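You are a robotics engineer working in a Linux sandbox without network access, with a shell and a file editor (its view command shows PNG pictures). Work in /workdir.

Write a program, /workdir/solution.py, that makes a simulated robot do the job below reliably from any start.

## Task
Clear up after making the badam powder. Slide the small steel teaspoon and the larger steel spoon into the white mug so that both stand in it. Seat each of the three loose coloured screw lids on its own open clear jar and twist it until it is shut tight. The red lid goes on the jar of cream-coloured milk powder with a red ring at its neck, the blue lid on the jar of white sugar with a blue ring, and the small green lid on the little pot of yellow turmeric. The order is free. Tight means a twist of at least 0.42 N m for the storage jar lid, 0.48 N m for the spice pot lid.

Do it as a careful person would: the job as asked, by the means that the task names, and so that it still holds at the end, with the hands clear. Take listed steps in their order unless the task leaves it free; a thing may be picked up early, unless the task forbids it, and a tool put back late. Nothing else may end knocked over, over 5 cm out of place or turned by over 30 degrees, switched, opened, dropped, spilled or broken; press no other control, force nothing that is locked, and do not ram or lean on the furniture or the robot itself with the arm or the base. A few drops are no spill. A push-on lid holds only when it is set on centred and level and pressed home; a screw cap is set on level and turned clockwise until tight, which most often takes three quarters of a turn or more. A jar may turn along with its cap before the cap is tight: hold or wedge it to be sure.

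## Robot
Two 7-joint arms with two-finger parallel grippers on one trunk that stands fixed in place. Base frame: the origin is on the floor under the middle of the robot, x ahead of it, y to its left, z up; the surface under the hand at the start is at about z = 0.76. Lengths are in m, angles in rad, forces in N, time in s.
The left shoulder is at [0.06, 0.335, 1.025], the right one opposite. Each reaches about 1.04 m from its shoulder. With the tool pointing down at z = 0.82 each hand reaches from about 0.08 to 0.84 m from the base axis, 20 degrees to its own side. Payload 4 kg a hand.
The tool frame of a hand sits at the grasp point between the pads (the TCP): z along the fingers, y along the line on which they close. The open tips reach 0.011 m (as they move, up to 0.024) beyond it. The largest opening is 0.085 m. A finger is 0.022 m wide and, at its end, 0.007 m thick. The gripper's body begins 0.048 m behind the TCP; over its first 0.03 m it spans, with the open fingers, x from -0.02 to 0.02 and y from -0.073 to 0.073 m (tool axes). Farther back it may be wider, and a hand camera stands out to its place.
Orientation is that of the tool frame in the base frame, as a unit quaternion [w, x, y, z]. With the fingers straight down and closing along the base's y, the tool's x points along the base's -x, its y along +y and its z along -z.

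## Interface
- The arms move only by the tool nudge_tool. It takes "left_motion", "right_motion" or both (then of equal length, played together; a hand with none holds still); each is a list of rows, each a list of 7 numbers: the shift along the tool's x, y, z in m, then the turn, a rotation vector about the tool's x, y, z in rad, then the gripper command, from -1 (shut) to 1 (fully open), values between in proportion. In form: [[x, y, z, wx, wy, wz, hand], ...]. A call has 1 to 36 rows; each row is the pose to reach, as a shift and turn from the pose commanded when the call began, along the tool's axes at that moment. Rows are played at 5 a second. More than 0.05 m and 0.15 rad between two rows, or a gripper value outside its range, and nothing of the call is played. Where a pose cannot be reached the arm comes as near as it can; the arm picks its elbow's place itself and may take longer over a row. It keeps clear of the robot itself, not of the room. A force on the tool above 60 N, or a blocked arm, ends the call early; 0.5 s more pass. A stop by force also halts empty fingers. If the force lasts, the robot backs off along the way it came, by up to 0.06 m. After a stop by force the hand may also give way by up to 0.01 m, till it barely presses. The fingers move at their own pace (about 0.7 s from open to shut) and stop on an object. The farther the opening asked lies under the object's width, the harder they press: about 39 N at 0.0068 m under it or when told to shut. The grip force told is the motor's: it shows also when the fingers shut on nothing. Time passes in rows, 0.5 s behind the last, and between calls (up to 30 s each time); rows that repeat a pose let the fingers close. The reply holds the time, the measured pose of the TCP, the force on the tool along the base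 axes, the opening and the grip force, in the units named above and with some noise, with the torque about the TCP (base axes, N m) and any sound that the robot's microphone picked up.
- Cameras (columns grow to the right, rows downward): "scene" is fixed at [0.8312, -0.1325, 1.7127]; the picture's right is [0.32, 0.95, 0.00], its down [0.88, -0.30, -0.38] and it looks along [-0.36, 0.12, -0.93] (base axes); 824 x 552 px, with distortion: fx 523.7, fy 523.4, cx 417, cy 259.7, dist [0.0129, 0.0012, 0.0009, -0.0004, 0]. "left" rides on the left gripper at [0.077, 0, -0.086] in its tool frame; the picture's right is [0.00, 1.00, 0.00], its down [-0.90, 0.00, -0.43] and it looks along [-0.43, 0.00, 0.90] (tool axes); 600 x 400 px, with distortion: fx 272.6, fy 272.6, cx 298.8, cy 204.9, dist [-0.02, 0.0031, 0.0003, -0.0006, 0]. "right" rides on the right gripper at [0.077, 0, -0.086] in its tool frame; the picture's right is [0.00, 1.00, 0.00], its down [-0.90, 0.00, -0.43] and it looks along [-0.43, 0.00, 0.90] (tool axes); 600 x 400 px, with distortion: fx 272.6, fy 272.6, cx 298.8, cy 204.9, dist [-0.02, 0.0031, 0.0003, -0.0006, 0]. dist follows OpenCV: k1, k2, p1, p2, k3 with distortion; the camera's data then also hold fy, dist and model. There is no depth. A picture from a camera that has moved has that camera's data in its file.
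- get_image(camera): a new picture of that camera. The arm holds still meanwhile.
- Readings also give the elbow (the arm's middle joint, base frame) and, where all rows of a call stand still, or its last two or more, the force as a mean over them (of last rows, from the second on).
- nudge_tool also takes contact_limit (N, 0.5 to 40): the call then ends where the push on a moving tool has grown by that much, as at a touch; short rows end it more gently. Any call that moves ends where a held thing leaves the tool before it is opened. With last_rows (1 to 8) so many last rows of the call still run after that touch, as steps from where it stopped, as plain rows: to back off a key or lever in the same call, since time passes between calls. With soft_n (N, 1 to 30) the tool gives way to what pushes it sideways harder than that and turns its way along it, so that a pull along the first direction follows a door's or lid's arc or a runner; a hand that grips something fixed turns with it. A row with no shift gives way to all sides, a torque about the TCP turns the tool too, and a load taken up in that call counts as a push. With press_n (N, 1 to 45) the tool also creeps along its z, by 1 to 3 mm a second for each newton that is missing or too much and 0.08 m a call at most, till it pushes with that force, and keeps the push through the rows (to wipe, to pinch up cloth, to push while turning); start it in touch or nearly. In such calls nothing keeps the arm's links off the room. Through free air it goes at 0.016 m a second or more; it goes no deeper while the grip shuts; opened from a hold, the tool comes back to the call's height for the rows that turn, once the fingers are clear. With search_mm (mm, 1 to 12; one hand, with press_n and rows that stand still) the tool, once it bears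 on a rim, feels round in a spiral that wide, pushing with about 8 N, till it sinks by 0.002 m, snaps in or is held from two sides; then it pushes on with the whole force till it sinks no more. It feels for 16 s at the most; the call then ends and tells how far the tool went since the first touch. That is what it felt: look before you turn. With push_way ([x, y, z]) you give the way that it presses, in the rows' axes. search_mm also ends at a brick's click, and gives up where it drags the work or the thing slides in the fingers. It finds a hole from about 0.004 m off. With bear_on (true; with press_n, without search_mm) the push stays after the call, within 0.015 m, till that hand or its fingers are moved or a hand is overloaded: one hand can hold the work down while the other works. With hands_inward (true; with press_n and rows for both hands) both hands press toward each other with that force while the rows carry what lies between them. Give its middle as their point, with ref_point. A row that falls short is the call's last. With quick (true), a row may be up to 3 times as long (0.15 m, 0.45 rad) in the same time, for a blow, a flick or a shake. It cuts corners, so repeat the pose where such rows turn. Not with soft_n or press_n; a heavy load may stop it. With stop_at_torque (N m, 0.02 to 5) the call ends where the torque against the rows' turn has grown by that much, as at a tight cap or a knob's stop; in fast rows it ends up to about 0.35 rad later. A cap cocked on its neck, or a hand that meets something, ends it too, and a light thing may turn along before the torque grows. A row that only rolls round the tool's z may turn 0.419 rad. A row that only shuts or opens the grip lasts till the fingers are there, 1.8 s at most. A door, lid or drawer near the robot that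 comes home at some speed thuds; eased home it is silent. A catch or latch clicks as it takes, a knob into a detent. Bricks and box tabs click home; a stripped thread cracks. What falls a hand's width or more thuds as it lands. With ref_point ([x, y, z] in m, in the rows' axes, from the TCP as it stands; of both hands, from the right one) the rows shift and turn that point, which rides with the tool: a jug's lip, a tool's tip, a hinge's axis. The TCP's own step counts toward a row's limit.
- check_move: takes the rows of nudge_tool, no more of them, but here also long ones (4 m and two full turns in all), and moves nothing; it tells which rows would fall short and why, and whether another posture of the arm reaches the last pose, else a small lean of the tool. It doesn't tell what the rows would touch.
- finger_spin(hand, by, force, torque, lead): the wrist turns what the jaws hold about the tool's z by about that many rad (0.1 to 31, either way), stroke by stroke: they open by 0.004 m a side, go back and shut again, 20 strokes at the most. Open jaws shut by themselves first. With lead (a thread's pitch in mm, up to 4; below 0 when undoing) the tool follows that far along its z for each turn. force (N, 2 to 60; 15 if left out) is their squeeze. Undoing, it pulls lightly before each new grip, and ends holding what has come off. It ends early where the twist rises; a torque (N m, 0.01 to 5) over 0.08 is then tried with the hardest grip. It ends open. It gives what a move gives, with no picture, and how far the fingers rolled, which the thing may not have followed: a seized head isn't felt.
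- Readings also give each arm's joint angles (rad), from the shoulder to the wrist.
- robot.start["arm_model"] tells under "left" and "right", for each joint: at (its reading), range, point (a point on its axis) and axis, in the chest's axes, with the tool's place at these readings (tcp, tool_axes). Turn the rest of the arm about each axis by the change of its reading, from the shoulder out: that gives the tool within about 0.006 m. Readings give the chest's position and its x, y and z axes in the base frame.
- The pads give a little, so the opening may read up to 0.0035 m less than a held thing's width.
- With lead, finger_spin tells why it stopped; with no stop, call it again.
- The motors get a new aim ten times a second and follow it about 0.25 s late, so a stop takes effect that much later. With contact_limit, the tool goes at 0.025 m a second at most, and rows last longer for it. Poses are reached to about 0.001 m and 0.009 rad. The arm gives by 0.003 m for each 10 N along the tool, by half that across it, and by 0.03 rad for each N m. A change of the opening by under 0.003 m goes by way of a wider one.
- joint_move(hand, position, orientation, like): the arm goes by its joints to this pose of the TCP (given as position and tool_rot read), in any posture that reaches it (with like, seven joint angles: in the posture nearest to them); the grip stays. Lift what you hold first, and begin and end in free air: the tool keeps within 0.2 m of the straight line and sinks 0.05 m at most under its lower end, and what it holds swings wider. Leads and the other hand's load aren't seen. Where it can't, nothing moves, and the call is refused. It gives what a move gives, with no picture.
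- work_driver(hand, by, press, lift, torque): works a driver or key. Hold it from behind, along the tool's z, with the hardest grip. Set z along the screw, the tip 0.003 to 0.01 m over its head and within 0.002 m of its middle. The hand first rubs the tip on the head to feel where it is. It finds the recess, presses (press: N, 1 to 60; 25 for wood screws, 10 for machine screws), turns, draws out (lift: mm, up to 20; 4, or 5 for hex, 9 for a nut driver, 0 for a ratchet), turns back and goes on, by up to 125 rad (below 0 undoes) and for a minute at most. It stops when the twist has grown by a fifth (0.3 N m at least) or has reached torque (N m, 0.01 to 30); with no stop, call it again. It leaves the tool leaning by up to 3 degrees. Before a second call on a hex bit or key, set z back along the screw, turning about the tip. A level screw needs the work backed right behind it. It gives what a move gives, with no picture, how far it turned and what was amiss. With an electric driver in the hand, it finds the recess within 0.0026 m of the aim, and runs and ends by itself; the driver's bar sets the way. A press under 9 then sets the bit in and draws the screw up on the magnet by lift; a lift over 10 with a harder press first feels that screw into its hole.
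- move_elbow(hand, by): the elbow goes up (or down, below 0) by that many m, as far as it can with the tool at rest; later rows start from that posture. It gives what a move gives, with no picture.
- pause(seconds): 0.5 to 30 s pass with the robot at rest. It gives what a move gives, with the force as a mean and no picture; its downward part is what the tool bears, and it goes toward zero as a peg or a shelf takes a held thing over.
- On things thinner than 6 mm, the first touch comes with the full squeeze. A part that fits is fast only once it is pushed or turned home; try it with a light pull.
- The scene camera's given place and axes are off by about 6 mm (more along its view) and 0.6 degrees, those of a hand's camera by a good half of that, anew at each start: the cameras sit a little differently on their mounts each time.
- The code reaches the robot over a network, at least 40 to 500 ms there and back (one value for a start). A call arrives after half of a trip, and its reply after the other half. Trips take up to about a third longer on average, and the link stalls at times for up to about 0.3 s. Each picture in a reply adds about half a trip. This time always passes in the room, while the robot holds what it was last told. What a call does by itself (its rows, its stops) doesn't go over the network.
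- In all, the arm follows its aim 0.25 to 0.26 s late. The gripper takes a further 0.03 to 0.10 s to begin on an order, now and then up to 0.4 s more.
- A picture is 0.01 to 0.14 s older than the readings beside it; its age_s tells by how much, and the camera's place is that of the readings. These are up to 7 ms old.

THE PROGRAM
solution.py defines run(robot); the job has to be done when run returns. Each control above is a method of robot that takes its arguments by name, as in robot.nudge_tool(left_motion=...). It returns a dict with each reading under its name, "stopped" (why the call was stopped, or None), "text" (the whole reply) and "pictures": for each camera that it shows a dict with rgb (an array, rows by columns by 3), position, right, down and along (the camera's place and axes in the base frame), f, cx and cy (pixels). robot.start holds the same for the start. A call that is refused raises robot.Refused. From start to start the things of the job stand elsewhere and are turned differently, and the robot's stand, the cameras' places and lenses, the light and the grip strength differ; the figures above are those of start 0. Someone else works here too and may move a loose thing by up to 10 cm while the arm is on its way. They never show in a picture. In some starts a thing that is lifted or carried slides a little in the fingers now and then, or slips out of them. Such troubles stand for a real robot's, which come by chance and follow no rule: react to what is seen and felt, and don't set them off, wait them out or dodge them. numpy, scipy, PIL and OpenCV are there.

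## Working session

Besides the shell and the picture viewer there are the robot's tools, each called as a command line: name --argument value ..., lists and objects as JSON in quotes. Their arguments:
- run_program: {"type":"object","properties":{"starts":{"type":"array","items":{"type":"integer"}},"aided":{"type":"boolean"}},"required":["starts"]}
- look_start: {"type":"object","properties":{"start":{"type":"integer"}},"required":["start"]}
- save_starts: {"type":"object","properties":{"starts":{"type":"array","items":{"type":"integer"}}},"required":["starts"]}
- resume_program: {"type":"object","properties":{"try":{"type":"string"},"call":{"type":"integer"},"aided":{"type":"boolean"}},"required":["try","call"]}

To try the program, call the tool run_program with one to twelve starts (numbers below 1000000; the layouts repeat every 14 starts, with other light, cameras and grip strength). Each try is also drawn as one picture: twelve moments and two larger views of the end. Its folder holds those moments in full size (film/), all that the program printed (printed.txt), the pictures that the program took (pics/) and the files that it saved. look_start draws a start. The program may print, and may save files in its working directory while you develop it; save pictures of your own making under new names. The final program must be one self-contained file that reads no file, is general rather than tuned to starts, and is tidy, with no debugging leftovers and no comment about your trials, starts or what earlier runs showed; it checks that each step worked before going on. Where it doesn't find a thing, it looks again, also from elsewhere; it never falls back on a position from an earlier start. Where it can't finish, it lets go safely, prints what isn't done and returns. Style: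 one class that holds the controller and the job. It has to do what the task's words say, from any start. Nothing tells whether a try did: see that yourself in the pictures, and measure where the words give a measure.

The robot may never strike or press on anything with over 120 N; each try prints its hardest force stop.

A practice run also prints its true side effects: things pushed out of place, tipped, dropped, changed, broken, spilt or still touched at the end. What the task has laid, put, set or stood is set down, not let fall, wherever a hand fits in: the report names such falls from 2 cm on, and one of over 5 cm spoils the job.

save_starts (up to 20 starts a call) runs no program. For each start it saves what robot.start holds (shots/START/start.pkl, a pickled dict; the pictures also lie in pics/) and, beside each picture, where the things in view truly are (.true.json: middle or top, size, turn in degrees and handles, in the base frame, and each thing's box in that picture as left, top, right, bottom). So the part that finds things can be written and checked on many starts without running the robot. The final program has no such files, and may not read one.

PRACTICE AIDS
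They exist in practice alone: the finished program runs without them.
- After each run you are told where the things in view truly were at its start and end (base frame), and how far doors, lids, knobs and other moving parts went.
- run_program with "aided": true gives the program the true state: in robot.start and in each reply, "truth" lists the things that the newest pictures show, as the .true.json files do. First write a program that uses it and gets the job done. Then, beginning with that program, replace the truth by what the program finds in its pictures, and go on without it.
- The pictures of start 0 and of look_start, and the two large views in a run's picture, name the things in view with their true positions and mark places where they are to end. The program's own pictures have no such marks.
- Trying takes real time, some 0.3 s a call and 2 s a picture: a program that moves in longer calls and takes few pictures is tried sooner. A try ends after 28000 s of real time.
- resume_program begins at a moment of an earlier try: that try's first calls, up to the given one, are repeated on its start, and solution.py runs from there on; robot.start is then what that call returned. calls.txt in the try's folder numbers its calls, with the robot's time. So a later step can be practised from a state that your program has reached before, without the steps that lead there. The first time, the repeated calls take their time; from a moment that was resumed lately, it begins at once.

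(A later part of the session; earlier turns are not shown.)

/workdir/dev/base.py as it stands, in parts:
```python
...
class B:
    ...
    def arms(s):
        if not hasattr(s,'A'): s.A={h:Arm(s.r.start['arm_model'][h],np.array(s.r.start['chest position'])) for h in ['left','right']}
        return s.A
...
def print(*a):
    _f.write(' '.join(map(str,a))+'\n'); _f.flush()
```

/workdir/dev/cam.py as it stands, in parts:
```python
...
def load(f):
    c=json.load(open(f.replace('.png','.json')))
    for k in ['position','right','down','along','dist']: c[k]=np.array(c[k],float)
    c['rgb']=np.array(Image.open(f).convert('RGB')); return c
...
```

View /tmp/m1.png

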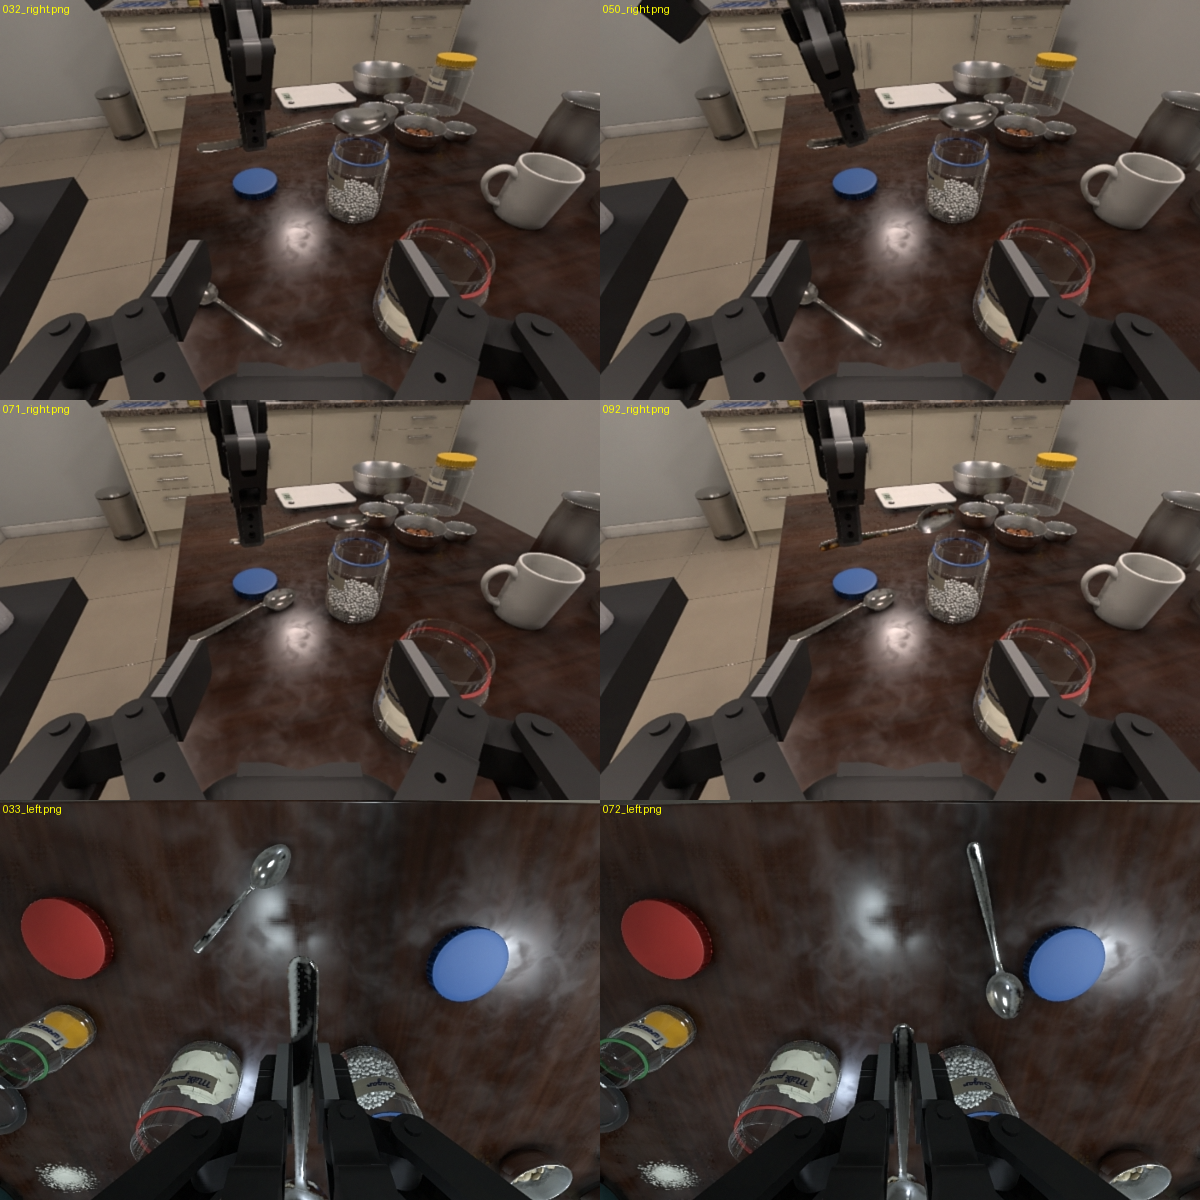

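View /tmp/m.png

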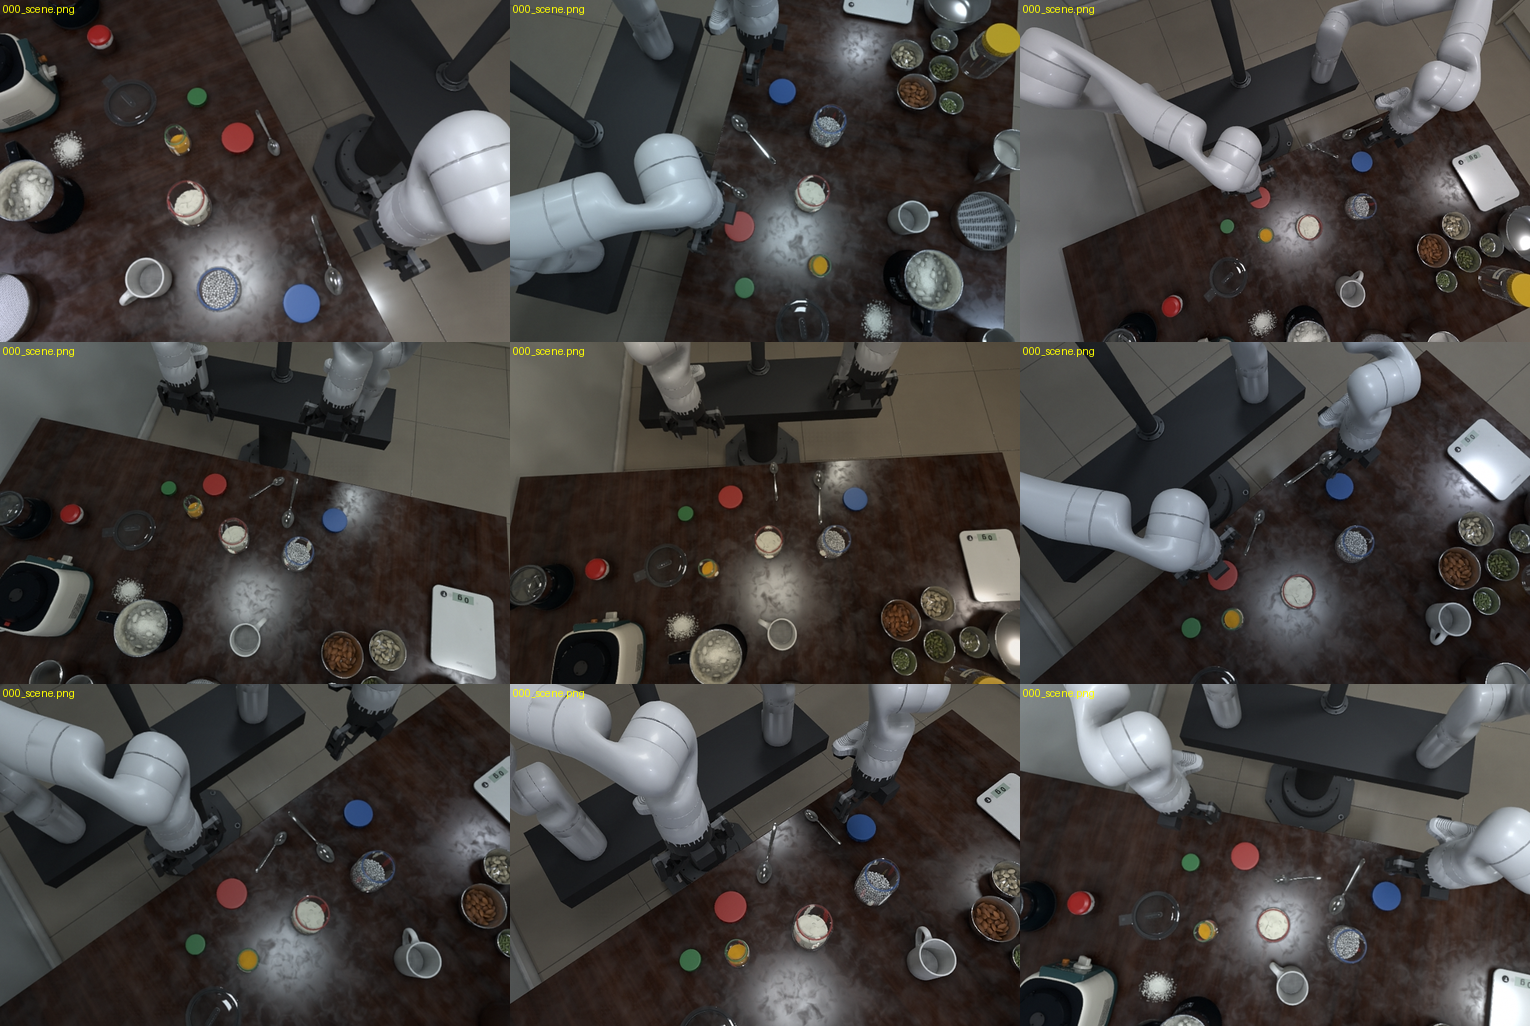

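```bash
cd /workdir && cat > /tmp/t.py <<'E'
import json,glob,numpy as np,pickle
for s in range(20):
    T={}
    for cam in ['scene','left','right']:
        for t in json.load(open(f'shots/{s}/pics/000_{cam}.true.json'))['things']:
            if 'centre' in t: T[(t['name'],tuple(np.round(t['centre'][:2],2)))]=t
            else: T[('mugtop',)]=dict(t,name='mugtop',centre=t['top'])
    o=[]
    for k,t in sorted(T.items(),key=lambda kv:kv[0]):
        n={'storage jar':'J','storage jar lid':'L','spice pot':'P','spice pot lid':'PL','teaspoon':'ts','spoon':'sp','mug':'mug','mugtop':'M','big grinder jar lid':'GL'}.get(t['name'],t['name'][:10])
        o.append(f"{n}({t['centre'][0]:.3f},{t['centre'][1]:.3f}"+(f",{t['yaw']:.0f}" if n in('ts','sp','M','GL') else '')+')')
    st=pickle.load(open(f'shots/{s}/start.pkl','rb'))
    print(s,' '.join(o))
    print('    ',st['left_position'],st['right_position'],st['chest position'])
E
python3 /tmp/t.py; cat runs/012_start4/calls.txt | head -20; ls runs/012_start4
```

```text
0 GL(0.721,-0.346,-70) mug(0.860,0.074) M(0.878,0.071,170) P(0.645,-0.185) PL(0.550,-0.270) sp(0.484,0.117,-168) J(0.670,0.000) J(0.680,0.200) L(0.500,-0.120) L(0.530,0.300) ts(0.587,-0.018,-85)
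     [0.5156, 0.1719, 1.0347] [0.5182, -0.1639, 1.0405] [0.0001, -0.0001, 1.0247]
1 M(0.859,0.166,19) P(0.689,-0.115) PL(0.600,-0.220) sp(0.481,0.276,79) J(0.720,0.050) J(0.730,0.250) L(0.550,-0.070) L(0.580,0.350) ts(0.476,-0.055,87)
     [0.4582, 0.292, 1.1058] [0.4314, -0.1593, 1.0708] [0.0, 0.0001, 1.0249]
2 GL(0.671,-0.396,-70) M(0.880,-0.057,21) P(0.676,-0.224) PL(0.500,-0.320) sp(0.430,0.083,143) J(0.620,-0.050) J(0.630,0.150) L(0.450,-0.170) L(0.480,0.250) ts(0.386,-0.063,-22)
     [0.4373, 0.1426, 1.0962] [0.4212, -0.1853, 1.068] [0.0, 0.0, 1.0248]
3 GL(0.671,-0.346,-70) M(0.862,0.039,120) P(0.586,-0.149) PL(0.500,-0.270) sp(0.356,0.368,-87) J(0.620,0.000) J(0.630,0.200) L(0.450,-0.120) L(0.480,0.300) ts(0.378,0.178,-135)
     [0.4633, 0.2842, 1.04] [0.4432, -0.1217, 1.0653] [0.0, -0.0, 1.0247]
4 GL(0.721,-0.346,-70) M(0.940,0.107,147) P(0.604,-0.156) PL(0.550,-0.270) sp(0.500,0.150,0) J(0.670,0.000) J(0.680,0.200) L(0.500,-0.120) L(0.530,0.300) ts(0.467,0.057,133)
     [0.4177, 0.1925, 1.0699] [0.4322, -0.1571, 1.058] [-0.0001, 0.0001, 1.0249]
5 GL(0.721,-0.346,-70) M(0.930,0.022,-120) P(0.738,-0.188) PL(0.550,-0.270) sp(0.514,0.182,176) J(0.670,0.000) J(0.680,0.200) L(0.500,-0.120) L(0.530,0.300) ts(0.447,0.034,-179)
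     [0.4029, 0.2213, 1.1333] [0.4285, -0.1668, 1.0704] [0.0001, 0.0, 1.0248]
6 GL(0.671,-0.346,-70) M(0.927,0.244,-78) P(0.558,-0.171) PL(0.500,-0.270) sp(0.383,0.276,81) J(0.620,0.000) J(0.630,0.200) L(0.450,-0.120) L(0.480,0.300) ts(0.414,0.022,117)
     [0.476, 0.263, 1.0312] [0.4486, -0.1018, 1.0439] [0.0002, -0.0, 1.0248]
7 GL(0.721,-0.296,-70) M(0.906,0.189,154) P(0.662,-0.135) PL(0.550,-0.220) sp(0.500,0.200,0) J(0.670,0.050) J(0.680,0.250) L(0.500,-0.070) L(0.530,0.350) ts(0.469,0.084,106)
     [0.4607, 0.2884, 1.1029] [0.4488, -0.1002, 1.0677] [0.0002, 0.0001, 1.0247]
8 GL(0.671,-0.346,-70) mug(0.822,0.177) M(0.838,0.169,152) P(0.559,-0.173) PL(0.500,-0.270) sp(0.385,0.051,-49) J(0.620,0.000) J(0.630,0.200) L(0.450,-0.120) L(0.480,0.300) ts(0.414,0.218,-175)
     [0.5083, 0.1915, 1.0308] [0.4354, -0.1477, 1.0742] [0.0002, -0.0001, 1.0249]
9 GL(0.721,-0.396,-70) mug(0.800,0.012) M(0.809,0.028,-121) P(0.725,-0.226) PL(0.550,-0.320) sp(0.524,0.139,-21) J(0.670,-0.050) J(0.680,0.150) L(0.500,-0.170) L(0.530,0.250) ts(0.534,-0.008,-75)
     [0.5002, 0.2118, 1.0556] [0.4696, -0.2739, 1.045] [0.0001, -0.0001, 1.0249]
10 GL(0.721,-0.296,-70) M(0.914,0.176,131) P(0.723,-0.146) PL(0.550,-0.220) sp(0.461,0.149,6) J(0.670,0.050) J(0.680,0.250) L(0.500,-0.070) L(0.530,0.350) ts(0.516,0.042,-16)
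     [0.4968, 0.2198, 1.0544] [0.4393, -0.1362, 1.0501] [-0.0001, 0.0002, 1.0248]
11 GL(0.671,-0.346,-70) mug(0.740,0.162) M(0.735,0.179,-75) P(0.678,-0.183) PL(0.500,-0.270) sp(0.411,0.103,176) J(0.620,0.000) J(0.630,0.200) L(0.450,-0.120) L(0.480,0.300) ts(0.414,0.007,23)
     [0.4088, 0.2104, 1.088] [0.4204, -0.1859, 1.0725] [0.0, 0.0, 1.0249]
12 M(0.899,0.042,16) P(0.784,-0.147) PL(0.600,-0.220) sp(0.529,0.171,2) J(0.720,0.050) J(0.730,0.250) L(0.550,-0.070) L(0.580,0.350) ts(0.552,0.059,89)
     [0.4244, 0.1776, 1.0774] [0.4483, -0.1022, 1.0374] [0.0, -0.0001, 1.0248]
13 M(0.981,0.165,144) P(0.745,-0.233) PL(0.550,-0.320) sp(0.453,0.140,-168) J(0.670,-0.050) J(0.680,0.150) L(0.500,-0.170) L(0.530,0.250) ts(0.429,-0.019,-59)
     [0.5032, 0.2053, 1.056] [0.4125, -0.2035, 1.1061] [-0.0, -0.0002, 1.0247]
14 M(0.878,0.071,170) P(0.645,-0.185) PL(0.550,-0.270) sp(0.484,0.117,-168) J(0.670,0.000) J(0.680,0.200) L(0.500,-0.120) L(0.530,0.300) ts(0.587,-0.018,-84)
     [0.4365, 0.1442, 1.0704] [0.4354, -0.1483, 1.0742] [-0.0, 0.0, 1.0247]
15 M(0.859,0.166,19) P(0.689,-0.115) PL(0.600,-0.220) sp(0.481,0.276,79) J(0.720,0.050) J(0.730,0.250) L(0.550,-0.070) L(0.580,0.350) ts(0.476,-0.055,87)
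     [0.3997, 0.2273, 1.1165] [0.4338, -0.1528, 1.0796] [-0.0, -0.0001, 1.025]
16 GL(0.671,-0.396,-70) M(0.880,-0.057,21) P(0.676,-0.224) PL(0.500,-0.320) sp(0.430,0.083,143) J(0.620,-0.050) J(0.630,0.150) L(0.450,-0.170) L(0.480,0.250) ts(0.386,-0.063,-22)
     [0.4447, 0.116, 1.0447] [0.5021, -0.2079, 1.0421] [0.0002, -0.0001, 1.0248]
17 GL(0.671,-0.346,-70) M(0.862,0.039,120) P(0.586,-0.149) PL(0.500,-0.270) sp(0.356,0.368,-87) J(0.620,0.000) J(0.630,0.200) L(0.450,-0.120) L(0.480,0.300) ts(0.378,0.178,-135)
     [0.4181, 0.1911, 1.0906] [0.4406, -0.1315, 1.0746] [-0.0001, -0.0001, 1.0249]
18 M(0.940,0.107,147) P(0.604,-0.156) PL(0.550,-0.270) sp(0.500,0.150,0) J(0.670,0.000) J(0.680,0.200) L(0.500,-0.120) L(0.530,0.300) ts(0.467,0.057,133)
     [0.4268, 0.171, 1.0674] [0.4342, -0.1508, 1.1077] [0.0001, -0.0, 1.0248]
19 GL(0.721,-0.346,-70) M(0.930,0.022,-120) P(0.738,-0.188) PL(0.550,-0.270) sp(0.514,0.182,176) J(0.670,0.000) J(0.680,0.200) L(0.500,-0.120) L(0.530,0.300) ts(0.447,0.034,-179)
     [0.4048, 0.218, 1.1135] [0.4993, -0.2148, 1.055] [0.0001, -0.0, 1.0248]
1 6.0 s joint_move
2 8.6 s nudge_tool
3 8.7 s get_image
4 9.5 s nudge_tool
5 11.5 s nudge_tool
6 12.7 s nudge_tool
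7 13.9 s nudge_tool
8 15.1 s nudge_tool
9 16.1 s nudge_tool
10 17.7 s nudge_tool
11 19.6 s nudge_tool
12 19.7 s get_image
13 19.9 s get_image
14 21.8 s nudge_tool
15 23.5 s nudge_tool
16 24.6 s nudge_tool
17 26.0 s nudge_tool
18 26.1 s get_image
19 26.9 s nudge_tool
20 28.5 s nudge_tool
calls.txt
dbg.txt
film
film.png
log.pkl
pics
printed.txt
solution.py
```

```bash
cd /workdir && python3 - <<'E'
import pickle,numpy as np
st=pickle.load(open('shots/0/start.pkl','rb'))
for k,v in st.items():
    if k in('pictures','text'): continue
    print(k,v)
E
cat dev/e5.py dev/e6.py dev/e7.py
```

```text
stopped None
clock 0.0
left_position [0.5156, 0.1719, 1.0347]
left_tool_rot [0.0, 0.0, 1.0, 0.0]
left_wrist_force [0.2, 0.5, 0.4]
left_wrist_torque [-0.02, 0.01, -0.02]
left_opening 0.0851
left_grasp_force 0.0
left_joint angles [-0.049, 0.503, -0.635, 1.332, 0.295, 1.401, 2.566]
left_elbow [0.2594, 0.3498, 1.3953]
right_position [0.5182, -0.1639, 1.0405]
right_tool_rot [0.0, 0.0, 1.0, 0.0]
right_wrist_force [-0.4, 0.2, 0.3]
right_wrist_torque [0.01, 0.01, 0.02]
right_opening 0.0855
right_grasp_force 0.0
right_joint angles [-0.08, 0.538, -0.742, 1.295, 0.356, 1.44, 2.506]
right_elbow [0.272, -0.3559, 1.3871]
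chest position [0.0001, -0.0001, 1.0247]
chest axes [[1.0, -0.0002, 0.0], [0.0002, 1.0, 0.0], [0.0, 0.0, 1.0]]
arm_model {'left': {'at': [-0.04887, 0.50265, -0.6353, 1.33116, 0.29409, 1.40115, 2.56581], 'range': [[-3.05433, 3.05433], [-2.19911, 2.19911], [-3.05433, 3.05433], [0.03491, 2.53073], [-3.05433, 3.05433], [-2.04204, 2.04204], [-3.05433, 3.05433]], 'point': [[0.06, 0.33, -0.1284], [0.0597, 0.3354, 0.0], [0.1607, 0.3467, 0.1844], [0.2588, 0.3464, 0.3705], [0.4281, 0.2292, 0.3372], [0.5156, 0.1722, 0.3193], [0.5155, 0.172, 0.1519]], 'axis': [[0.0, 0.0, -1.0], [-0.0489, 0.9988, 0.0], [0.4812, 0.0236, 0.8763], [0.48, 0.8294, -0.2859], [0.8268, -0.5367, -0.1687], [0.5445, 0.8388, -0.0001], [0.0, -0.0002, -1.0]], 'slides': [False, False, False, False, False, False, False], 'tcp': [0.5155, 0.172, 0.0098], 'tool_axes': [[-1.0, 0.0, 0.0], [0.0, 1.0, -0.0002], [0.0, -0.0002, -1.0]]}, 'right': {'at': [-0.07959, 0.53791, -0.74107, 1.29469, 0.35622, 1.44059, 2.50664], 'range': [[-3.05433, 3.05433], [-2.19911, 2.19911], [-3.05433, 3.05433], [0.03491, 2.53073], [-3.05433, 3.05433], [-2.04204, 2.04204], [-3.05433, 3.05433]], 'point': [[0.06, -0.33, -0.1284], [0.0596, -0.3354, 0.0], [0.1665, -0.3503, 0.1807], [0.2706, -0.3539, 0.3636], [0.4337, -0.2263, 0.3388], [0.5182, -0.1639, 0.3251], [0.5182, -0.1637, 0.1576]], 'axis': [[0.0, 0.0, 1.0], [0.0795, 0.9968, 0.0], [-0.5107, 0.0407, -0.8588], [-0.5193, 0.7815, 0.3458], [-0.7985, -0.5879, 0.1295], [-0.5929, 0.8053, 0.0], [-0.0003, -0.0003, 1.0]], 'slides': [False, False, False, False, False, False, False], 'tcp': [0.5182, -0.1637, 0.0156], 'tool_axes': [[-1.0, 0.0004, -0.0003], [0.0004, 1.0, 0.0003], [0.0003, 0.0003, -1.0]]}}
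def run(robot):
    b=B(robot); o='left'; A=b.arms()[o]
    b.go('right',[([0.40,-0.45,1.05],ori())])
    def jq(q):
        q=np.array(q,float); p,R,_,_=A.fk(q); t=b.s['clock']
        try:
            b.call('joint_move',hand=o,position=list(map(float,p)),orientation=R_quat(R),like=list(map(float,q)))
            print('jq',q.round(2),(np.array(b.s[o+'_joint angles'])-q).round(3),round(b.s['clock']-t,1),np.array(b.s[o+'_position'])-p,b.s['stopped'])
        except robot.Refused as e: print('refused',q.round(2),p,e)
    def ik(p,R,seed):
        q,ok=A.ik(np.array(p),R,seed); 
        if not ok: print('no ik')
        return q
    hd=-0.45
    jq(ik([0.5,0.12,1.0],ori(hd,0,np.pi),[0.45,0.5,0,1.4,0,1.2,0]))
    jq(ik([0.5,0.12,1.0],ori(hd,0.7,np.pi),[0.45,0.5,0,2.0,0,0.1,0]))
    jq(ik([0.55,0.1,0.97],ori(hd,1.47,np.pi),[0.45,0.8,0,2.3,0,-1.5,0]))
    jq(ik([0.5,0.12,1.0],ori(hd,0,np.pi),[0.45,0.5,0,1.4,0,1.2,0]))
    jq(ik([0.55,0.1,0.97],ori(hd,1.47,np.pi),[0.45,0.8,0,2.3,0,-1.5,0]))
    jq(ik([0.55,0.1,0.97],ori(hd,1.47,np.pi),[0.0,0.9,-0.5,2.3,0,-1.5,0]))
    jq(ik([0.5,0.12,1.0],ori(hd,0,np.pi),[0.45,0.5,0,1.4,0,1.2,0]))
    def path(way):
        rows=b.rows(o,way); base=b.pose(o)
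        for i in range(0,len(rows),2):
            c=rows[i:i+2]; b.call('nudge_tool',left_motion=b.rel(base,c)); base=c[-1][:2]
        print(b.s['clock'],b.s['left_joint angles'],b.s['left_elbow'],b.s['left_position'],b.s['stopped'])
    path([([0.55,0.1,0.97],ori(hd,1.47,np.pi))])
    path([([0.75,0.1,1.0],ori(-0.3,1.2,np.pi))])
    path([([0.55,-0.1,1.0],ori(-0.7,1.4,np.pi))])
    path([([0.5,0.2,1.0],ori(0,0,np.pi))])
    path([([0.5,0.2,1.0],ori(-2,0,np.pi))])
    path([([0.5,0.2,1.0],ori(0,0,np.pi))])
    path([([0.5,0.2,1.0],ori(2,0,np.pi))])
    path([([0.35,0.4,0.9],ori(0,0,np.pi))])
    for by in (0.05,-0.1,0.2):
        b.call('move_elbow',hand=o,by=by); print(b.s['clock'],b.s['left_joint angles'],b.s['left_elbow'],b.s['left_position'],b.s['stopped'])
    r=robot.check_move(left_motion=b.rel(b.pose(o),[(np.array([0.9,0.3,0.9]),ori(0,0,np.pi),1)])); print(r)
    r=robot.check_move(left_motion=b.rel(b.pose(o),[(np.array([0.4,-0.3,0.95]),ori(-1,1,np.pi),1)])); print(r['text'])
    b.save()
def run(robot):
    b=B(robot); h='right'; o='left'
    L=np.array([0.5,-0.27]); J=np.array([0.586,-0.149])
    th=[('spice pot lid',J),('spice pot',J)]
    hd=-0.6; u=np.array([np.cos(hd),np.sin(hd)]); RH=ori(hd,np.pi/2-0.17,np.pi)
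    b.go(h,[([*L,0.82],ori(0.3),0.6)])
    b.jm(o,[0.45,0.08,1.0],ori(hd,0,np.pi),[0.45,0.5,0,1.4,0,1.2,0]); 
    b.exact(h,np.array([*L,0.80]),ori(0.3))
    b.pic('scene')
    b.go(h,[([*L,0.782],None)],contact_limit=5)
    b.go(h,[(None,None,-1)]); b.brief(h,'shut',th)
    b.go(h,[([*L,0.89],None),([*J,0.89],ori(0.3))])
    b.pic(h)
    for off in (0.004,0.002,0.001):
        b.exact(h,np.array([*(J+[off,0]),0.875]),ori(0.3)); b.brief(h,'exact',th)
        b.go(h,[([*(J+[off,0]),0.85],None)],contact_limit=4); b.brief(h,'touch %g'%off,th)
        b.go(h,[(None,None)]*3,press_n=6); b.brief(h,'press',th)
    b.go(o,[([*(J-0.09*u),0.9],ori(hd,1.0,np.pi)),([*(J-0.08*u),0.808],RH)]); b.show(o)
    b.pic(o)
    b.exact(o,np.array([*(J-0.008*u),0.805]),RH); b.brief(o,'pre',th)
    b.go(o,[(None,None,-1)]); b.go(o,[(None,None)]*3); b.brief(o,'pinch',th); b.brief(h,'',th)
    b.pic(o); b.pic('scene')
    for i in range(2):
        b.call('nudge_tool',right_motion=[[0,0,0,0,0,0.1*k,-1] for k in range(1,25)],press_n=4,stop_at_torque=0.2); b.brief(h,'turn',th)
        if b.s['stopped']: break
    for i in range(16):
        rows=[[0,0,0,0,0,0.03*k,-1] for k in (1,2,2,2)]
        b.call('nudge_tool',right_motion=rows); b.brief(h,'turn',th); print('      hold',b.s['left_wrist_force'],b.s['left_wrist_torque'],b.s['left_opening'],b.s['left_grasp_force'])
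        if b.s['stopped'] or b.s['right_joint angles'][6]<-2.9: break
    b.pic(o); b.pic('scene')
    b.save()
def run(robot):
    b=B(robot); h='left'; o='right'
    M=np.array([0.94,0.107]); hd=-0.25; u=np.array([np.cos(hd),np.sin(hd),0])
    b.jm(o,[0.5,-0.3,1.05],ori(0.8,0,np.pi),[0.,0.5,0,1.4,0,1.2,-0.8])
    b.go(o,[([0.72,-0.14,1.02],ori(1.0,1.5,np.pi))]); b.show(o)
    for name,c,yaw,Ln,back in [('teaspoon',[0.467,0.057],133,0.14,0.02),('spoon',[0.5,0.15],0,0.189,0.03)]:
        th=[(name,c)]
        a=np.radians(yaw); d=np.array([np.cos(a),np.sin(a),0]); lam=0.26
        G=np.array([*c,0.76])-d*(Ln/2-back)
        R=ori(a,lam)
        P=G+[0,0,0.005]-R[:,2]*0.0235
        b.jm(h,P+[0,0,0.2],R,[0.4,0.5,0,1.4,0,1.2,float((np.pi-a-0.4+np.pi)%(2*np.pi)-np.pi)])
        b.go(h,[(P+[0,0,0.08],R,-0.2),(None,None),(None,None)]); b.pic(h)
        b.exact(h,P+[0,0,0.02],R,1); b.pic(h)
        b.go(h,[(P-[0,0,0.01],R)],contact_limit=3); b.brief(h,'touch',th); print(P)
        b.go(h,[(b.pose(h)[0]+[0,0,0.003],R)]); b.brief(h,'up',th)
        b.go(h,[(None,None,-1)]); b.brief(h,'shut',th); b.pic(h)
        b.go(h,[(P+[0,0,0.03],R)]); b.brief(h,'lift',th); b.pic(h)
        b.go(h,[(P+[0,0,0.2],R)]); b.brief(h,'lift',th)
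        RI=ori(hd,np.pi/2-0.52,np.pi)
        S=RI@R.T@d; print('spoon dir',S)
        tip=np.array([*M,0.767])-0.012*u
        off=RI@R.T@(np.array([*c,0.765])+d*Ln/2-P)
        PI=tip-off
        b.jm(h,PI-S*0.11-0.12*u,RI,[0.25,0.7,0,1.8,0,-0.6,0]); b.brief(h,'standoff',th)
        b.pic(h); b.pic(o); b.pic('scene')
        b.go(h,[(PI-S*0.11,RI),(None,None)]); b.brief(h,'over',th)
        b.pic(h); b.pic(o)
        b.go(h,[(PI-S*0.03,RI)],contact_limit=2); b.brief(h,'in',th)
        b.go(h,[(PI+S*0.015,RI)],contact_limit=2); b.brief(h,'floor',th); print(PI)
        b.pic(h); b.pic(o)
        b.go(h,[(None,None,-0.3)]); b.go(h,[(None,None)]*3); b.brief(h,'open',th)
        b.go(h,[(b.pose(h)[0]-RI[:,2]*0.08,RI)]); b.brief(h,'back',th)
        b.pic(h); b.pic(o)
        b.go(h,[(b.pose(h)[0]+[-0.05,0,0.1],RI)])
    b.pic('scene')
    b.save()
```

```bash
cd /workdir && mkdir -p src && cat > src/a_head.py <<'E'
"""Stand two spoons in a mug and screw three lids tight on their jars.

A tool pose is five numbers: x, y, z, yaw, pitch. The fingers always close
along a level line. At pitch 0 they point down, with the camera on the side
that yaw names; a growing pitch swings them toward that side, camera on top.
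"""
import itertools
from types import SimpleNamespace as Record

import cv2
import numpy as np
from scipy import ndimage
from scipy.optimize import least_squares
from scipy.spatial.distance import cdist
from scipy.spatial.transform import Rotation

TABLE = 0.76          # height of the table top
TRANSIT = 0.99        # lowest tool height for moves by the joints
FULL_OPEN = 0.085
SHUT = 0.0
UP = np.array([0.0, 0.0, 1.0])
OTHER = {"left": "right", "right": "left"}

# Sizes of the things; heights are above the table.
LID_HEIGHT = 0.015
SEATED = 0.0068       # top of a lid above the rim, seated but not yet turned
STORAGE_JAR = Record(radius=0.045, rim=0.123, ring=0.107, ring_radius=0.039, lid_radius=0.041,
                     lid_opening=FULL_OPEN, hold_height=0.075, hold_pitch=1.47, hold_short=0.017,
                     twist=0.56)
SPICE_POT = Record(radius=0.028, rim=0.088, ring=0.072, ring_radius=0.0235, lid_radius=0.025,
                   lid_opening=0.068, hold_height=0.045, hold_pitch=1.42, hold_short=0.010,
                   twist=0.63)
JARS = {"red": STORAGE_JAR, "blue": STORAGE_JAR, "green": SPICE_POT}
MUG = Record(radius=0.039, rim=0.095, floor=0.007, handle_reach=0.078, handle_top=0.088)
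SPOONS = {"teaspoon": Record(length=0.14, width=0.029, grips=(0.02, 0.016), side=-0.012),
          "spoon": Record(length=0.189, width=0.039, grips=(0.045, 0.035, 0.055), side=0.009)}
SPOON_OPENING = 0.032


def wrap(angle):
    return (angle + np.pi) % (2 * np.pi) - np.pi


def level(yaw):
    """Level unit vector toward yaw."""
    return np.array([np.cos(yaw), np.sin(yaw), 0.0])


def attitude(yaw, pitch):
    """Tool axes as the columns of a matrix; takes arrays too."""
    cy, sy, cp, sp = np.cos(yaw), np.sin(yaw), np.cos(pitch), np.sin(pitch)
    x = np.stack([cy * cp, sy * cp, sp], -1)
    y = np.stack([sy, -cy, 0 * cy], -1)
    z = np.stack([cy * sp, sy * sp, -cp], -1)
    return np.stack([x, y, z], -1)


def pose_for(point, yaw, pitch, on_tool=(0.0, 0.0, 0.0)):
    """The pose that brings a point given in tool axes to a point in the room."""
    return np.r_[point - attitude(yaw, pitch) @ on_tool, yaw, pitch]


def shifted(pose, by):
    return pose + np.r_[by, 0.0, 0.0]


def at_height(pose, z):
    return shifted(pose, UP * (z - pose[2]))


def fingertip(opening):
    """How far the fingertips reach beyond the tool's point at an opening."""
    return 0.024 - 0.013 * (opening / FULL_OPEN) ** 2.3


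def pinch_pose(point, yaw, pitch, opening):
    """The pose with the lowest edge of the fingertips at the height of a point."""
    return pose_for(point + UP * 0.011 * abs(np.sin(pitch)), yaw, pitch, (0, 0, fingertip(opening)))


def hand_shape(opening):
    """The hand as balls (x, y, z, radius) in tool axes; the first eight are the fingers."""
    half, tip, shut = opening / 2, fingertip(opening), 1 - opening / FULL_OPEN
    joint = np.array([half + 0.026, tip - 0.051])
    knuckle = np.array([0.063 - 0.008 * shut ** 2, -0.087 + 0.024 * shut])
    finger = [(0.0075, half + 0.0035, tip - 0.0035, 0.0035), (0.005, half + 0.008, tip - 0.028, 0.008),
              (0.009, *joint, 0.009), (0.008, *(joint + knuckle) / 2, 0.01), (0.008, *knuckle, 0.011)]
    fingers = [(x * a, y * b, z, r) for x, y, z, r in finger for a in (-1, 1) for b in (-1, 1)]
    body = [(0, 0, -0.088, 0.036), (0, 0, -0.12, 0.039), (0, 0, -0.155, 0.039), (0, 0, -0.19, 0.04),
            (0, 0, -0.23, 0.042), (0, 0, -0.27, 0.05), (0, 0, -0.31, 0.055)]
    plug = [(-0.04, y, z, 0.014) for y in (-0.006, 0.006) for z in (-0.096, -0.111)]
    camera = [(0.084, 0, -0.1, 0.021), (0.055, 0, -0.108, 0.02)]
    camera += [(0.062, y, -0.155, 0.024) for y in (-0.027, 0, 0.027)]
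    return np.array(fingers + body + plug + camera)


E
cat > src/b_motion.py <<'E'
class ClearUp:
    """The controller and the job. A step that fails raises RuntimeError."""

    def __init__(self, robot):
        self.robot = robot
        self.state = robot.start
        self.arms = {hand: self.read_arm(hand) for hand in OTHER}
        self.opening = dict.fromkeys(OTHER, FULL_OPEN)
        self.aim = {hand: self.measured(hand) for hand in OTHER}
        self.mount = {hand: np.zeros(6) for hand in OTHER}
        self.place = {}
        self.done = set()

    # ------------------------------------------------------------ kinematics

    def read_arm(self, hand):
        model = self.robot.start["arm_model"][hand]
        chest = np.array(self.robot.start["chest position"])
        axis = np.array(model["axis"])
        axis /= np.linalg.norm(axis, axis=1, keepdims=True)
        limits = np.array(model["range"]) + [0.1, -0.1]
        limits[3, 0] = 0.3
        return Record(at=np.array(model["at"]), low=limits[:, 0], high=limits[:, 1], axis=axis,
                      cross=np.cross(np.eye(3), axis[:, None]), point=np.array(model["point"]) + chest,
                      tcp=np.array(model["tcp"]) + chest, axes=np.array(model["tool_axes"]).T)

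    def chain(self, hand, q):
        """Tool position and axes, and each joint's point and axis, for arrays of joint angles."""
        arm = self.arms[hand]
        turn, shift = np.broadcast_to(np.eye(3), q.shape[:-1] + (3, 3)), 0.0
        points, spins = [], []
        for i, cross in enumerate(arm.cross):
            points.append(turn @ arm.point[i] + shift)
            spins.append(turn @ arm.axis[i])
            angle = (q[..., i] - arm.at[i])[..., None, None]
            turn = turn @ (np.eye(3) + np.sin(angle) * cross + (1 - np.cos(angle)) * (cross @ cross))
            shift = points[-1] - turn @ arm.point[i]
        return turn @ arm.tcp + shift, turn @ arm.axes, np.stack(points, -2), np.stack(spins, -2)

    def solve(self, hand, q, poses, steps):
        """Least joint motion from each q to each pose, and whether it gets there."""
        arm = self.arms[hand]
        goal = attitude(poses[:, 3], poses[:, 4])
        for _ in range(steps):
            tcp, axes, points, spins = self.chain(hand, q)
            error = np.c_[poses[:, :3] - tcp, 0.15 * np.cross(axes, goal, axis=1).sum(2)]
            reached = (np.linalg.norm(error, axis=1) < 5e-4) & ((axes * goal).sum((1, 2)) > 2)
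            jacobian = np.concatenate([np.cross(spins, tcp[:, None] - points), 0.3 * spins], 2)
            for _ in range(2):
                square = jacobian.transpose(0, 2, 1) @ jacobian + 2e-5 * np.eye(6)
                change = (jacobian @ np.linalg.solve(square, error[..., None]))[..., 0]
                jacobian[((q <= arm.low) & (change < 0)) | ((q >= arm.high) & (change > 0))] = 0
            change /= np.maximum(1, np.abs(change).max(1, keepdims=True) / 0.3)
            q = np.clip(q + change, arm.low, arm.high)
        return q, reached

    def heading(self, hand, point):
        """Direction from a hand's shoulder to a point."""
        away = np.asarray(point)[..., :2] - self.arms[hand].point[1, :2]
        return np.arctan2(away[..., 1], away[..., 0])

    def posture(self, hand, poses, swivel):
        """Joint angles for poses, with the elbow up and swung out by about swivel."""
        sign = self.arms[hand].axis[0, 2]
        heading = self.heading(hand, poses[:, :3] - 0.3 * attitude(poses[:, 3], poses[:, 4])[..., 2])
        roll = wrap(poses[:, 3] - heading)
        q = np.tile([0.0, 0.6, 0.0, 1.5, 0.0, 1.04, 0.0], (len(poses), 1))
        q[:, 0], q[:, 2] = sign * heading + 0.6 * swivel, -swivel
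        q[:, 5] -= poses[:, 4] * np.cos(roll)
        q[:, 6] = np.clip(sign * roll, -2.9, 2.9)
        return self.solve(hand, q, poses, 25)

    # -------------------------------------------------------------- planning

    def obstacles(self, skip):
        """The known things as upright cylinders (x, y, radius, height)."""
        found = [(0.0, 0.0, 0.12, 1.0)]
        for name, place in self.place.items():
            colour, _, kind = name.rpartition(" ")
            if name in skip:
                continue
            if kind == "lid":
                found.append((*place, JARS[colour].lid_radius, LID_HEIGHT))
            elif kind == "jar":
                found.append((*place, JARS[colour].radius, JARS[colour].rim + SEATED))
            elif kind == "mug":
                found += [(*place, MUG.radius, MUG.rim), (*place, MUG.handle_reach, MUG.handle_top)]
                if "spoon" in self.done:
                    found.append((*place, 0.085, SPOONS["spoon"].length))
                elif "teaspoon" in self.done and "spoons in mug" not in skip:
                    found.append((*place, 0.06, SPOONS["teaspoon"].length))
            else:
                reach = SPOONS[name].length / 2 - 0.01
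                found += [(*(place[:2] + level(place[2])[:2] * reach * s), 0.018 if s > 0.5 else 0.01, 0.015)
                          for s in np.linspace(-1, 1, 9)]
        return np.array(found)

    def balls(self, hand, q, shape):
        """Centres (for each row of q) and radii of the balls that cover a hand and its arm."""
        tcp, axes, points, _ = self.chain(hand, q)
        share = np.linspace(0, 1, 6)[:, None]
        links = [points[:, None, a] * (1 - share) + points[:, None, b] * share for a, b in ((1, 3), (3, 5))]
        on_hand = tcp[:, None] + shape[:, :3] @ axes.transpose(0, 2, 1)
        return np.concatenate([on_hand] + links, 1), np.r_[shape[:, 3], np.full(12, 0.056)]

    def clearance(self, hand, q, shape, things, other):
        """Least gap, over the rows of q, to the table, the things and the other arm's balls."""
        centres, radii = self.balls(hand, q, shape)
        table = (centres[:, 8:, 2] - radii[8:]).min() - TABLE
        centres, radii = centres.reshape(-1, 3), np.tile(radii, len(q))[:, None]
        beside = cdist(centres[:, :2], things[:, :2]) - things[:, 2]
        above = centres[:, 2:] - TABLE - things[:, 3]
        gap = np.where((beside > 0) & (above > 0), np.hypot(beside, above), np.maximum(beside, above))
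        return min(table, (gap - radii).min(), (cdist(centres, other[0]) - radii - other[1]).min())

    def other_arm(self, hand, q=None):
        other = OTHER[hand]
        q = self.joints(other)[None] if q is None else q
        centres, radii = self.balls(other, q, hand_shape(self.opening[other]))
        return centres.reshape(-1, 3), np.tile(radii, len(q))

    def plan(self, hand, options, shape, skip=(), from_here=False, other_q=None, least=0.003):
        """The cheapest option whose path the arm can follow without touching anything, or None.

        An option has a cost and a path of poses. It comes back with the joint angles along it.
        """
        swivels = (0.0,) if from_here else (0.0, -0.5, 0.5)
        options = [Record(**vars(option), swivel=swivel, hand=hand) for option in options for swivel in swivels]
        paths = np.array([option.path for option in options])
        if from_here:
            q, able = np.tile(self.joints(hand), (len(paths), 1)), np.ones(len(paths), bool)
            here = np.tile(self.pose(hand, paths[0, 0, 3]), (len(paths), 1, 1))
            paths = np.concatenate([here, paths], 1)
        else:
            q, able = self.posture(hand, paths[:, 0], np.array([option.swivel for option in options]))
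        track = [q]
        for start, end in zip(paths.transpose(1, 0, 2), paths.transpose(1, 0, 2)[1:]):
            steps = int(np.ceil((np.abs(end - start) / [0.04, 0.04, 0.03, 0.3, 0.2]).max())) or 1
            for i in range(1, steps + 1):
                q = q.copy()
                if able.any():
                    q[able], able[able] = self.solve(hand, q[able], (start + (end - start) * i / steps)[able], 5)
                track.append(q)
        track = np.stack(track, 1)
        things, other, best = self.obstacles(skip), self.other_arm(hand, other_q), None
        for i in sorted(np.flatnonzero(able), key=lambda i: options[i].cost):
            option = options[i]
            if best and option.cost >= best.cost:
                break
            option.q = track[i]
            option.gap = self.clearance(hand, track[i, int(from_here):], shape, things, other)
            room = np.minimum(track[i] - self.arms[hand].low, self.arms[hand].high - track[i]).min()
            option.cost += 120 * max(0.0, 0.018 - option.gap) + 3 * max(0.0, 0.25 - room) + 0.2 * abs(option.swivel)
            if option.gap >= least and (not best or option.cost < best.cost):
                best = option
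        return best

    # ---------------------------------------------------------------- moving

    def joints(self, hand):
        return np.array(self.state[hand + "_joint angles"])

    def measured(self, hand):
        w, x, y, z = self.state[hand + "_tool_rot"]
        return np.array(self.state[hand + "_position"]), Rotation.from_quat([x, y, z, w]).as_matrix()

    def pose(self, hand, near_yaw=0.0):
        """The pose that a hand is aimed at, with its yaw within half a turn of near_yaw."""
        position, axes = self.aim[hand]
        yaw = near_yaw + wrap(np.arctan2(axes[0, 1], -axes[1, 1]) - near_yaw)
        return np.r_[position, yaw, np.arctan2(axes[2, 0], -axes[2, 2])]

    def command(self, name, **arguments):
        try:
            self.state = getattr(self.robot, name)(**arguments)
        except self.robot.Refused as refusal:
            raise RuntimeError(f"{name} was refused: {refusal}") from None
        return self.state["stopped"]

    def move(self, hand, *path, step=0.04, turn=0.13, rest=0, **feel):
        """Go through poses in straight lines. Returns True if a stop asked for in feel ended it."""
        poses = [self.pose(hand, path[0][3])]
        for goal in path:
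            span = goal - poses[-1]
            count = int(np.ceil(max(np.linalg.norm(span[:3]) / step, np.linalg.norm(span[3:]) / turn))) or 1
            poses += [goal - span * (count - i) / count for i in range(1, count + 1)]
        poses = poses[1:] + [poses[-1]] * rest
        grip = 2 * self.opening[hand] / FULL_OPEN - 1
        for first in range(0, len(poses), 36):
            origin, axes = self.aim[hand]
            rows = []
            for pose in poses[first:first + 36]:
                self.aim[hand] = pose[:3], attitude(*pose[3:])
                turned = Rotation.from_matrix(axes.T @ self.aim[hand][1]).as_rotvec()
                rows.append(np.r_[(pose[:3] - origin) @ axes, turned, grip].tolist())
            try:
                stopped = self.command("nudge_tool", **{hand + "_motion": rows}, **feel)
            except RuntimeError:
                self.aim[hand] = origin, axes
                raise
            position, axes = self.measured(hand)
            astray = (np.linalg.norm(position - self.aim[hand][0]) > 0.015
                      or np.trace(axes.T @ self.aim[hand][1]) < 2.97)
            if stopped or astray or "press_n" in feel:
                self.aim[hand] = position, axes
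            if stopped and "asked" in stopped:
                return True
            if stopped or astray:
                raise RuntimeError(f"the {hand} hand stopped short: {stopped}")
        return False

    def settle(self, hand, pose):
        """Go to a pose, and take out what the readings show to be left."""
        self.move(hand, pose, step=0.02, rest=2)
        for _ in range(3):
            if np.linalg.norm(self.measured(hand)[0] - pose[:3]) < 0.0004:
                break
            self.aim[hand] = self.measured(hand)
            self.move(hand, pose, rest=1)

    def set_grip(self, hand, opening):
        """Open or shut the fingers; returns the opening that they come to."""
        self.opening[hand] = opening
        self.move(hand, self.pose(hand))
        return self.state[hand + "_opening"]

    def travel(self, hand, goal, load=()):
        """Go through free air to the posture goal, over whatever stands between."""
        start = self.joints(hand)
        if np.abs(goal - start).max() < 0.05:
            return
        shape = np.array([*hand_shape(self.opening[hand]), *load])
        things, other = self.obstacles(()), self.other_arm(hand)
        routes = [[goal]] + [[start + (goal - start) * share - np.eye(7)[1] * lift, goal]
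                             for lift in (0.2, 0.45) for share in (0.5, 0.15, 0.85)]
        gaps = [self.clearance(hand, np.concatenate([np.linspace(a, b, 16)[1:] for a, b in
                                                     zip([start] + route, route)]), shape, things, other)
                for route in routes]
        if max(gaps) < 0.003:
            raise RuntimeError(f"there is no free way for the {hand} arm")
        wanted = min(0.03, max(gaps) - 0.003)
        for q in next(route for route, gap in zip(routes, gaps) if gap >= wanted):
            position, axes = self.chain(hand, q)[:2]
            x, y, z, w = Rotation.from_matrix(axes).as_quat().tolist()
            stopped = self.command("joint_move", hand=hand, position=position.tolist(),
                                   orientation=[w, x, y, z], like=q.tolist())
            self.aim[hand] = self.measured(hand)
            if stopped:
                raise RuntimeError(f"the {hand} arm stopped on its way: {stopped}")

    def withdraw(self, hand, skip=(), load=()):
        """Back a hand out along its fingers, then bring it up to the transit height."""
        here = self.pose(hand)
        if here[2] > TRANSIT - 0.01:
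            return
        inward = -level(self.heading(hand, here))
        options = []
        for back, pull, steepen in itertools.product((0.04, 0.025, 0.06), (0.0, 0.04, 0.08), (0.0, 0.3, 0.6)):
            out = shifted(here, -back * attitude(*here[3:])[:, 2])
            top = at_height(shifted(out, pull * inward), max(TRANSIT, out[2]))
            top[4] -= steepen * np.clip(here[4], -1, 1)
            half = (out + top) / 2
            half[4] = (out[4] + 2 * top[4]) / 3
            options.append(Record(cost=10 * abs(back - 0.04) + 4 * pull + steepen / 2, path=[out, half, top]))
        shape = np.array([*hand_shape(self.opening[hand]), *load])
        way = self.plan(hand, options, shape, skip, from_here=True, least=-1) or options[0]
        self.move(hand, way.path[0], step=0.02)
        self.move(hand, *way.path[1:])

    def park_posture(self, hand):
        """Beside the robot, out of the other arm's way and of the scene camera's view."""
        shoulder = self.arms[hand].point[1]
        pose = np.array([[shoulder[0] + 0.25, shoulder[1] * 1.35, 1.06, 0.0, 0.25]])
        return self.posture(hand, pose, np.zeros(1))[0][0]

    def park(self, hand):
        self.withdraw(hand)
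        self.travel(hand, self.park_posture(hand))

E
cat > src/d_job.py <<'E'
    # ------------------------------------------------------------------ lids

    def lid_on_tool(self, jar, pitch):
        """Where the middle of a lid's top lies, in tool axes, when it is gripped at a pitch."""
        grip = pinch_pose(UP * 0.0015, 0.0, pitch, 2 * jar.lid_radius)
        return (UP * LID_HEIGHT - grip[:3]) @ attitude(0.0, pitch)

    def capping_path(self, colour, yaw, pitch, sweep):
        """Poses that show the jar to the camera, seat the lid and turn it through one stroke."""
        jar = JARS[colour]
        on_tool = self.lid_on_tool(jar, pitch)
        seat = np.r_[self.place[colour + " jar"], TABLE + jar.rim + SEATED]
        aside = 0.035 + jar.lid_radius + 0.1 * pitch
        view = np.r_[(seat - aside * level(yaw))[:2], TABLE + STORAGE_JAR.rim + 0.04]
        stroke = [pose_for(seat, yaw - sweep * share, pitch, on_tool) for share in (0, 0.5, 1)]
        return ([pose_for(view, yaw, pitch, on_tool), shifted(stroke[0], UP * 0.022)] + stroke
                + [shifted(stroke[-1], UP * 0.022)])

    def plan_capping(self, hand, colour, pitches, with_pick):
        """How a hand caps a jar. Far jars take a leaning hand and shorter strokes."""
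        jar = JARS[colour]
        heading = self.heading(hand, self.place[colour + " jar"])
        options = []
        for pitch, sweep, middle in itertools.product(pitches, (2.7, 1.7, 1.25), (0.0, -0.5, 0.5)):
            yaw = heading + middle + sweep / 2
            capping = self.capping_path(colour, yaw, pitch, sweep)
            cost = 4 * pitch + 0.5 * (2.7 - sweep) + 0.4 * abs(middle)
            for pick_turn in (0.0, -0.6, 0.6, -1.2, 1.2, -1.9, -2.6) if with_pick else (0.0,):
                path = capping
                if with_pick:
                    lid = np.r_[self.place[colour + " lid"], TABLE + LID_HEIGHT]
                    grip = pose_for(lid, yaw + pick_turn, pitch, self.lid_on_tool(jar, pitch))
                    path = [at_height(grip, TRANSIT), grip, at_height(grip, capping[0][2])] + capping
                options.append(Record(cost=cost + 0.15 * abs(pick_turn), path=path, yaw=yaw, pitch=pitch,
                                      sweep=sweep))
        shape = hand_shape(jar.lid_opening)
        return self.plan(hand, options, shape, [colour + " lid"] + ([] if with_pick else [colour + " jar"]),
                         from_here=not with_pick, mouth=colour + " jar")

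E
echo
```

```text
(no output)
```

```bash
cd /workdir && ls -la src && wc -l src/* && cat src/d_job.py
```

```text
total 32
drwxr-xr-x 2 agent agent  4096 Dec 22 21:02 .
drwxr-xr-x 8 agent agent  4096 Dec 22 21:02 ..
-rw-r--r-- 1 agent agent  4056 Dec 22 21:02 a_head.py
-rw-r--r-- 1 agent agent 14809 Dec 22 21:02 b_motion.py
-rw-r--r-- 1 agent agent  2408 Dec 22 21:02 d_job.py
   96 src/a_head.py
  279 src/b_motion.py
   39 src/d_job.py
  414 total
    # ------------------------------------------------------------------ lids

    def lid_on_tool(self, jar, pitch):
        """Where the middle of a lid's top lies, in tool axes, when it is gripped at a pitch."""
        grip = pinch_pose(UP * 0.0015, 0.0, pitch, 2 * jar.lid_radius)
        return (UP * LID_HEIGHT - grip[:3]) @ attitude(0.0, pitch)

    def capping_path(self, colour, yaw, pitch, sweep):
        """Poses that show the jar to the camera, seat the lid and turn it through one stroke."""
        jar = JARS[colour]
        on_tool = self.lid_on_tool(jar, pitch)
        seat = np.r_[self.place[colour + " jar"], TABLE + jar.rim + SEATED]
        aside = 0.035 + jar.lid_radius + 0.1 * pitch
        view = np.r_[(seat - aside * level(yaw))[:2], TABLE + STORAGE_JAR.rim + 0.04]
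        stroke = [pose_for(seat, yaw - sweep * share, pitch, on_tool) for share in (0, 0.5, 1)]
        return ([pose_for(view, yaw, pitch, on_tool), shifted(stroke[0], UP * 0.022)] + stroke
                + [shifted(stroke[-1], UP * 0.022)])

    def plan_capping(self, hand, colour, pitches, with_pick):
        """How a hand caps a jar. Far jars take a leaning hand and shorter strokes."""
        jar = JARS[colour]
        heading = self.heading(hand, self.place[colour + " jar"])
        options = []
        for pitch, sweep, middle in itertools.product(pitches, (2.7, 1.7, 1.25), (0.0, -0.5, 0.5)):
            yaw = heading + middle + sweep / 2
            capping = self.capping_path(colour, yaw, pitch, sweep)
            cost = 4 * pitch + 0.5 * (2.7 - sweep) + 0.4 * abs(middle)
            for pick_turn in (0.0, -0.6, 0.6, -1.2, 1.2, -1.9, -2.6) if with_pick else (0.0,):
                path = capping
                if with_pick:
                    lid = np.r_[self.place[colour + " lid"], TABLE + LID_HEIGHT]
                    grip = pose_for(lid, yaw + pick_turn, pitch, self.lid_on_tool(jar, pitch))
                    path = [at_height(grip, TRANSIT), grip, at_height(grip, capping[0][2])] + capping
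                options.append(Record(cost=cost + 0.15 * abs(pick_turn), path=path, yaw=yaw, pitch=pitch,
                                      sweep=sweep))
        shape = hand_shape(jar.lid_opening)
        return self.plan(hand, options, shape, [colour + " lid"] + ([] if with_pick else [colour + " jar"]),
                         from_here=not with_pick, mouth=colour + " jar")
```

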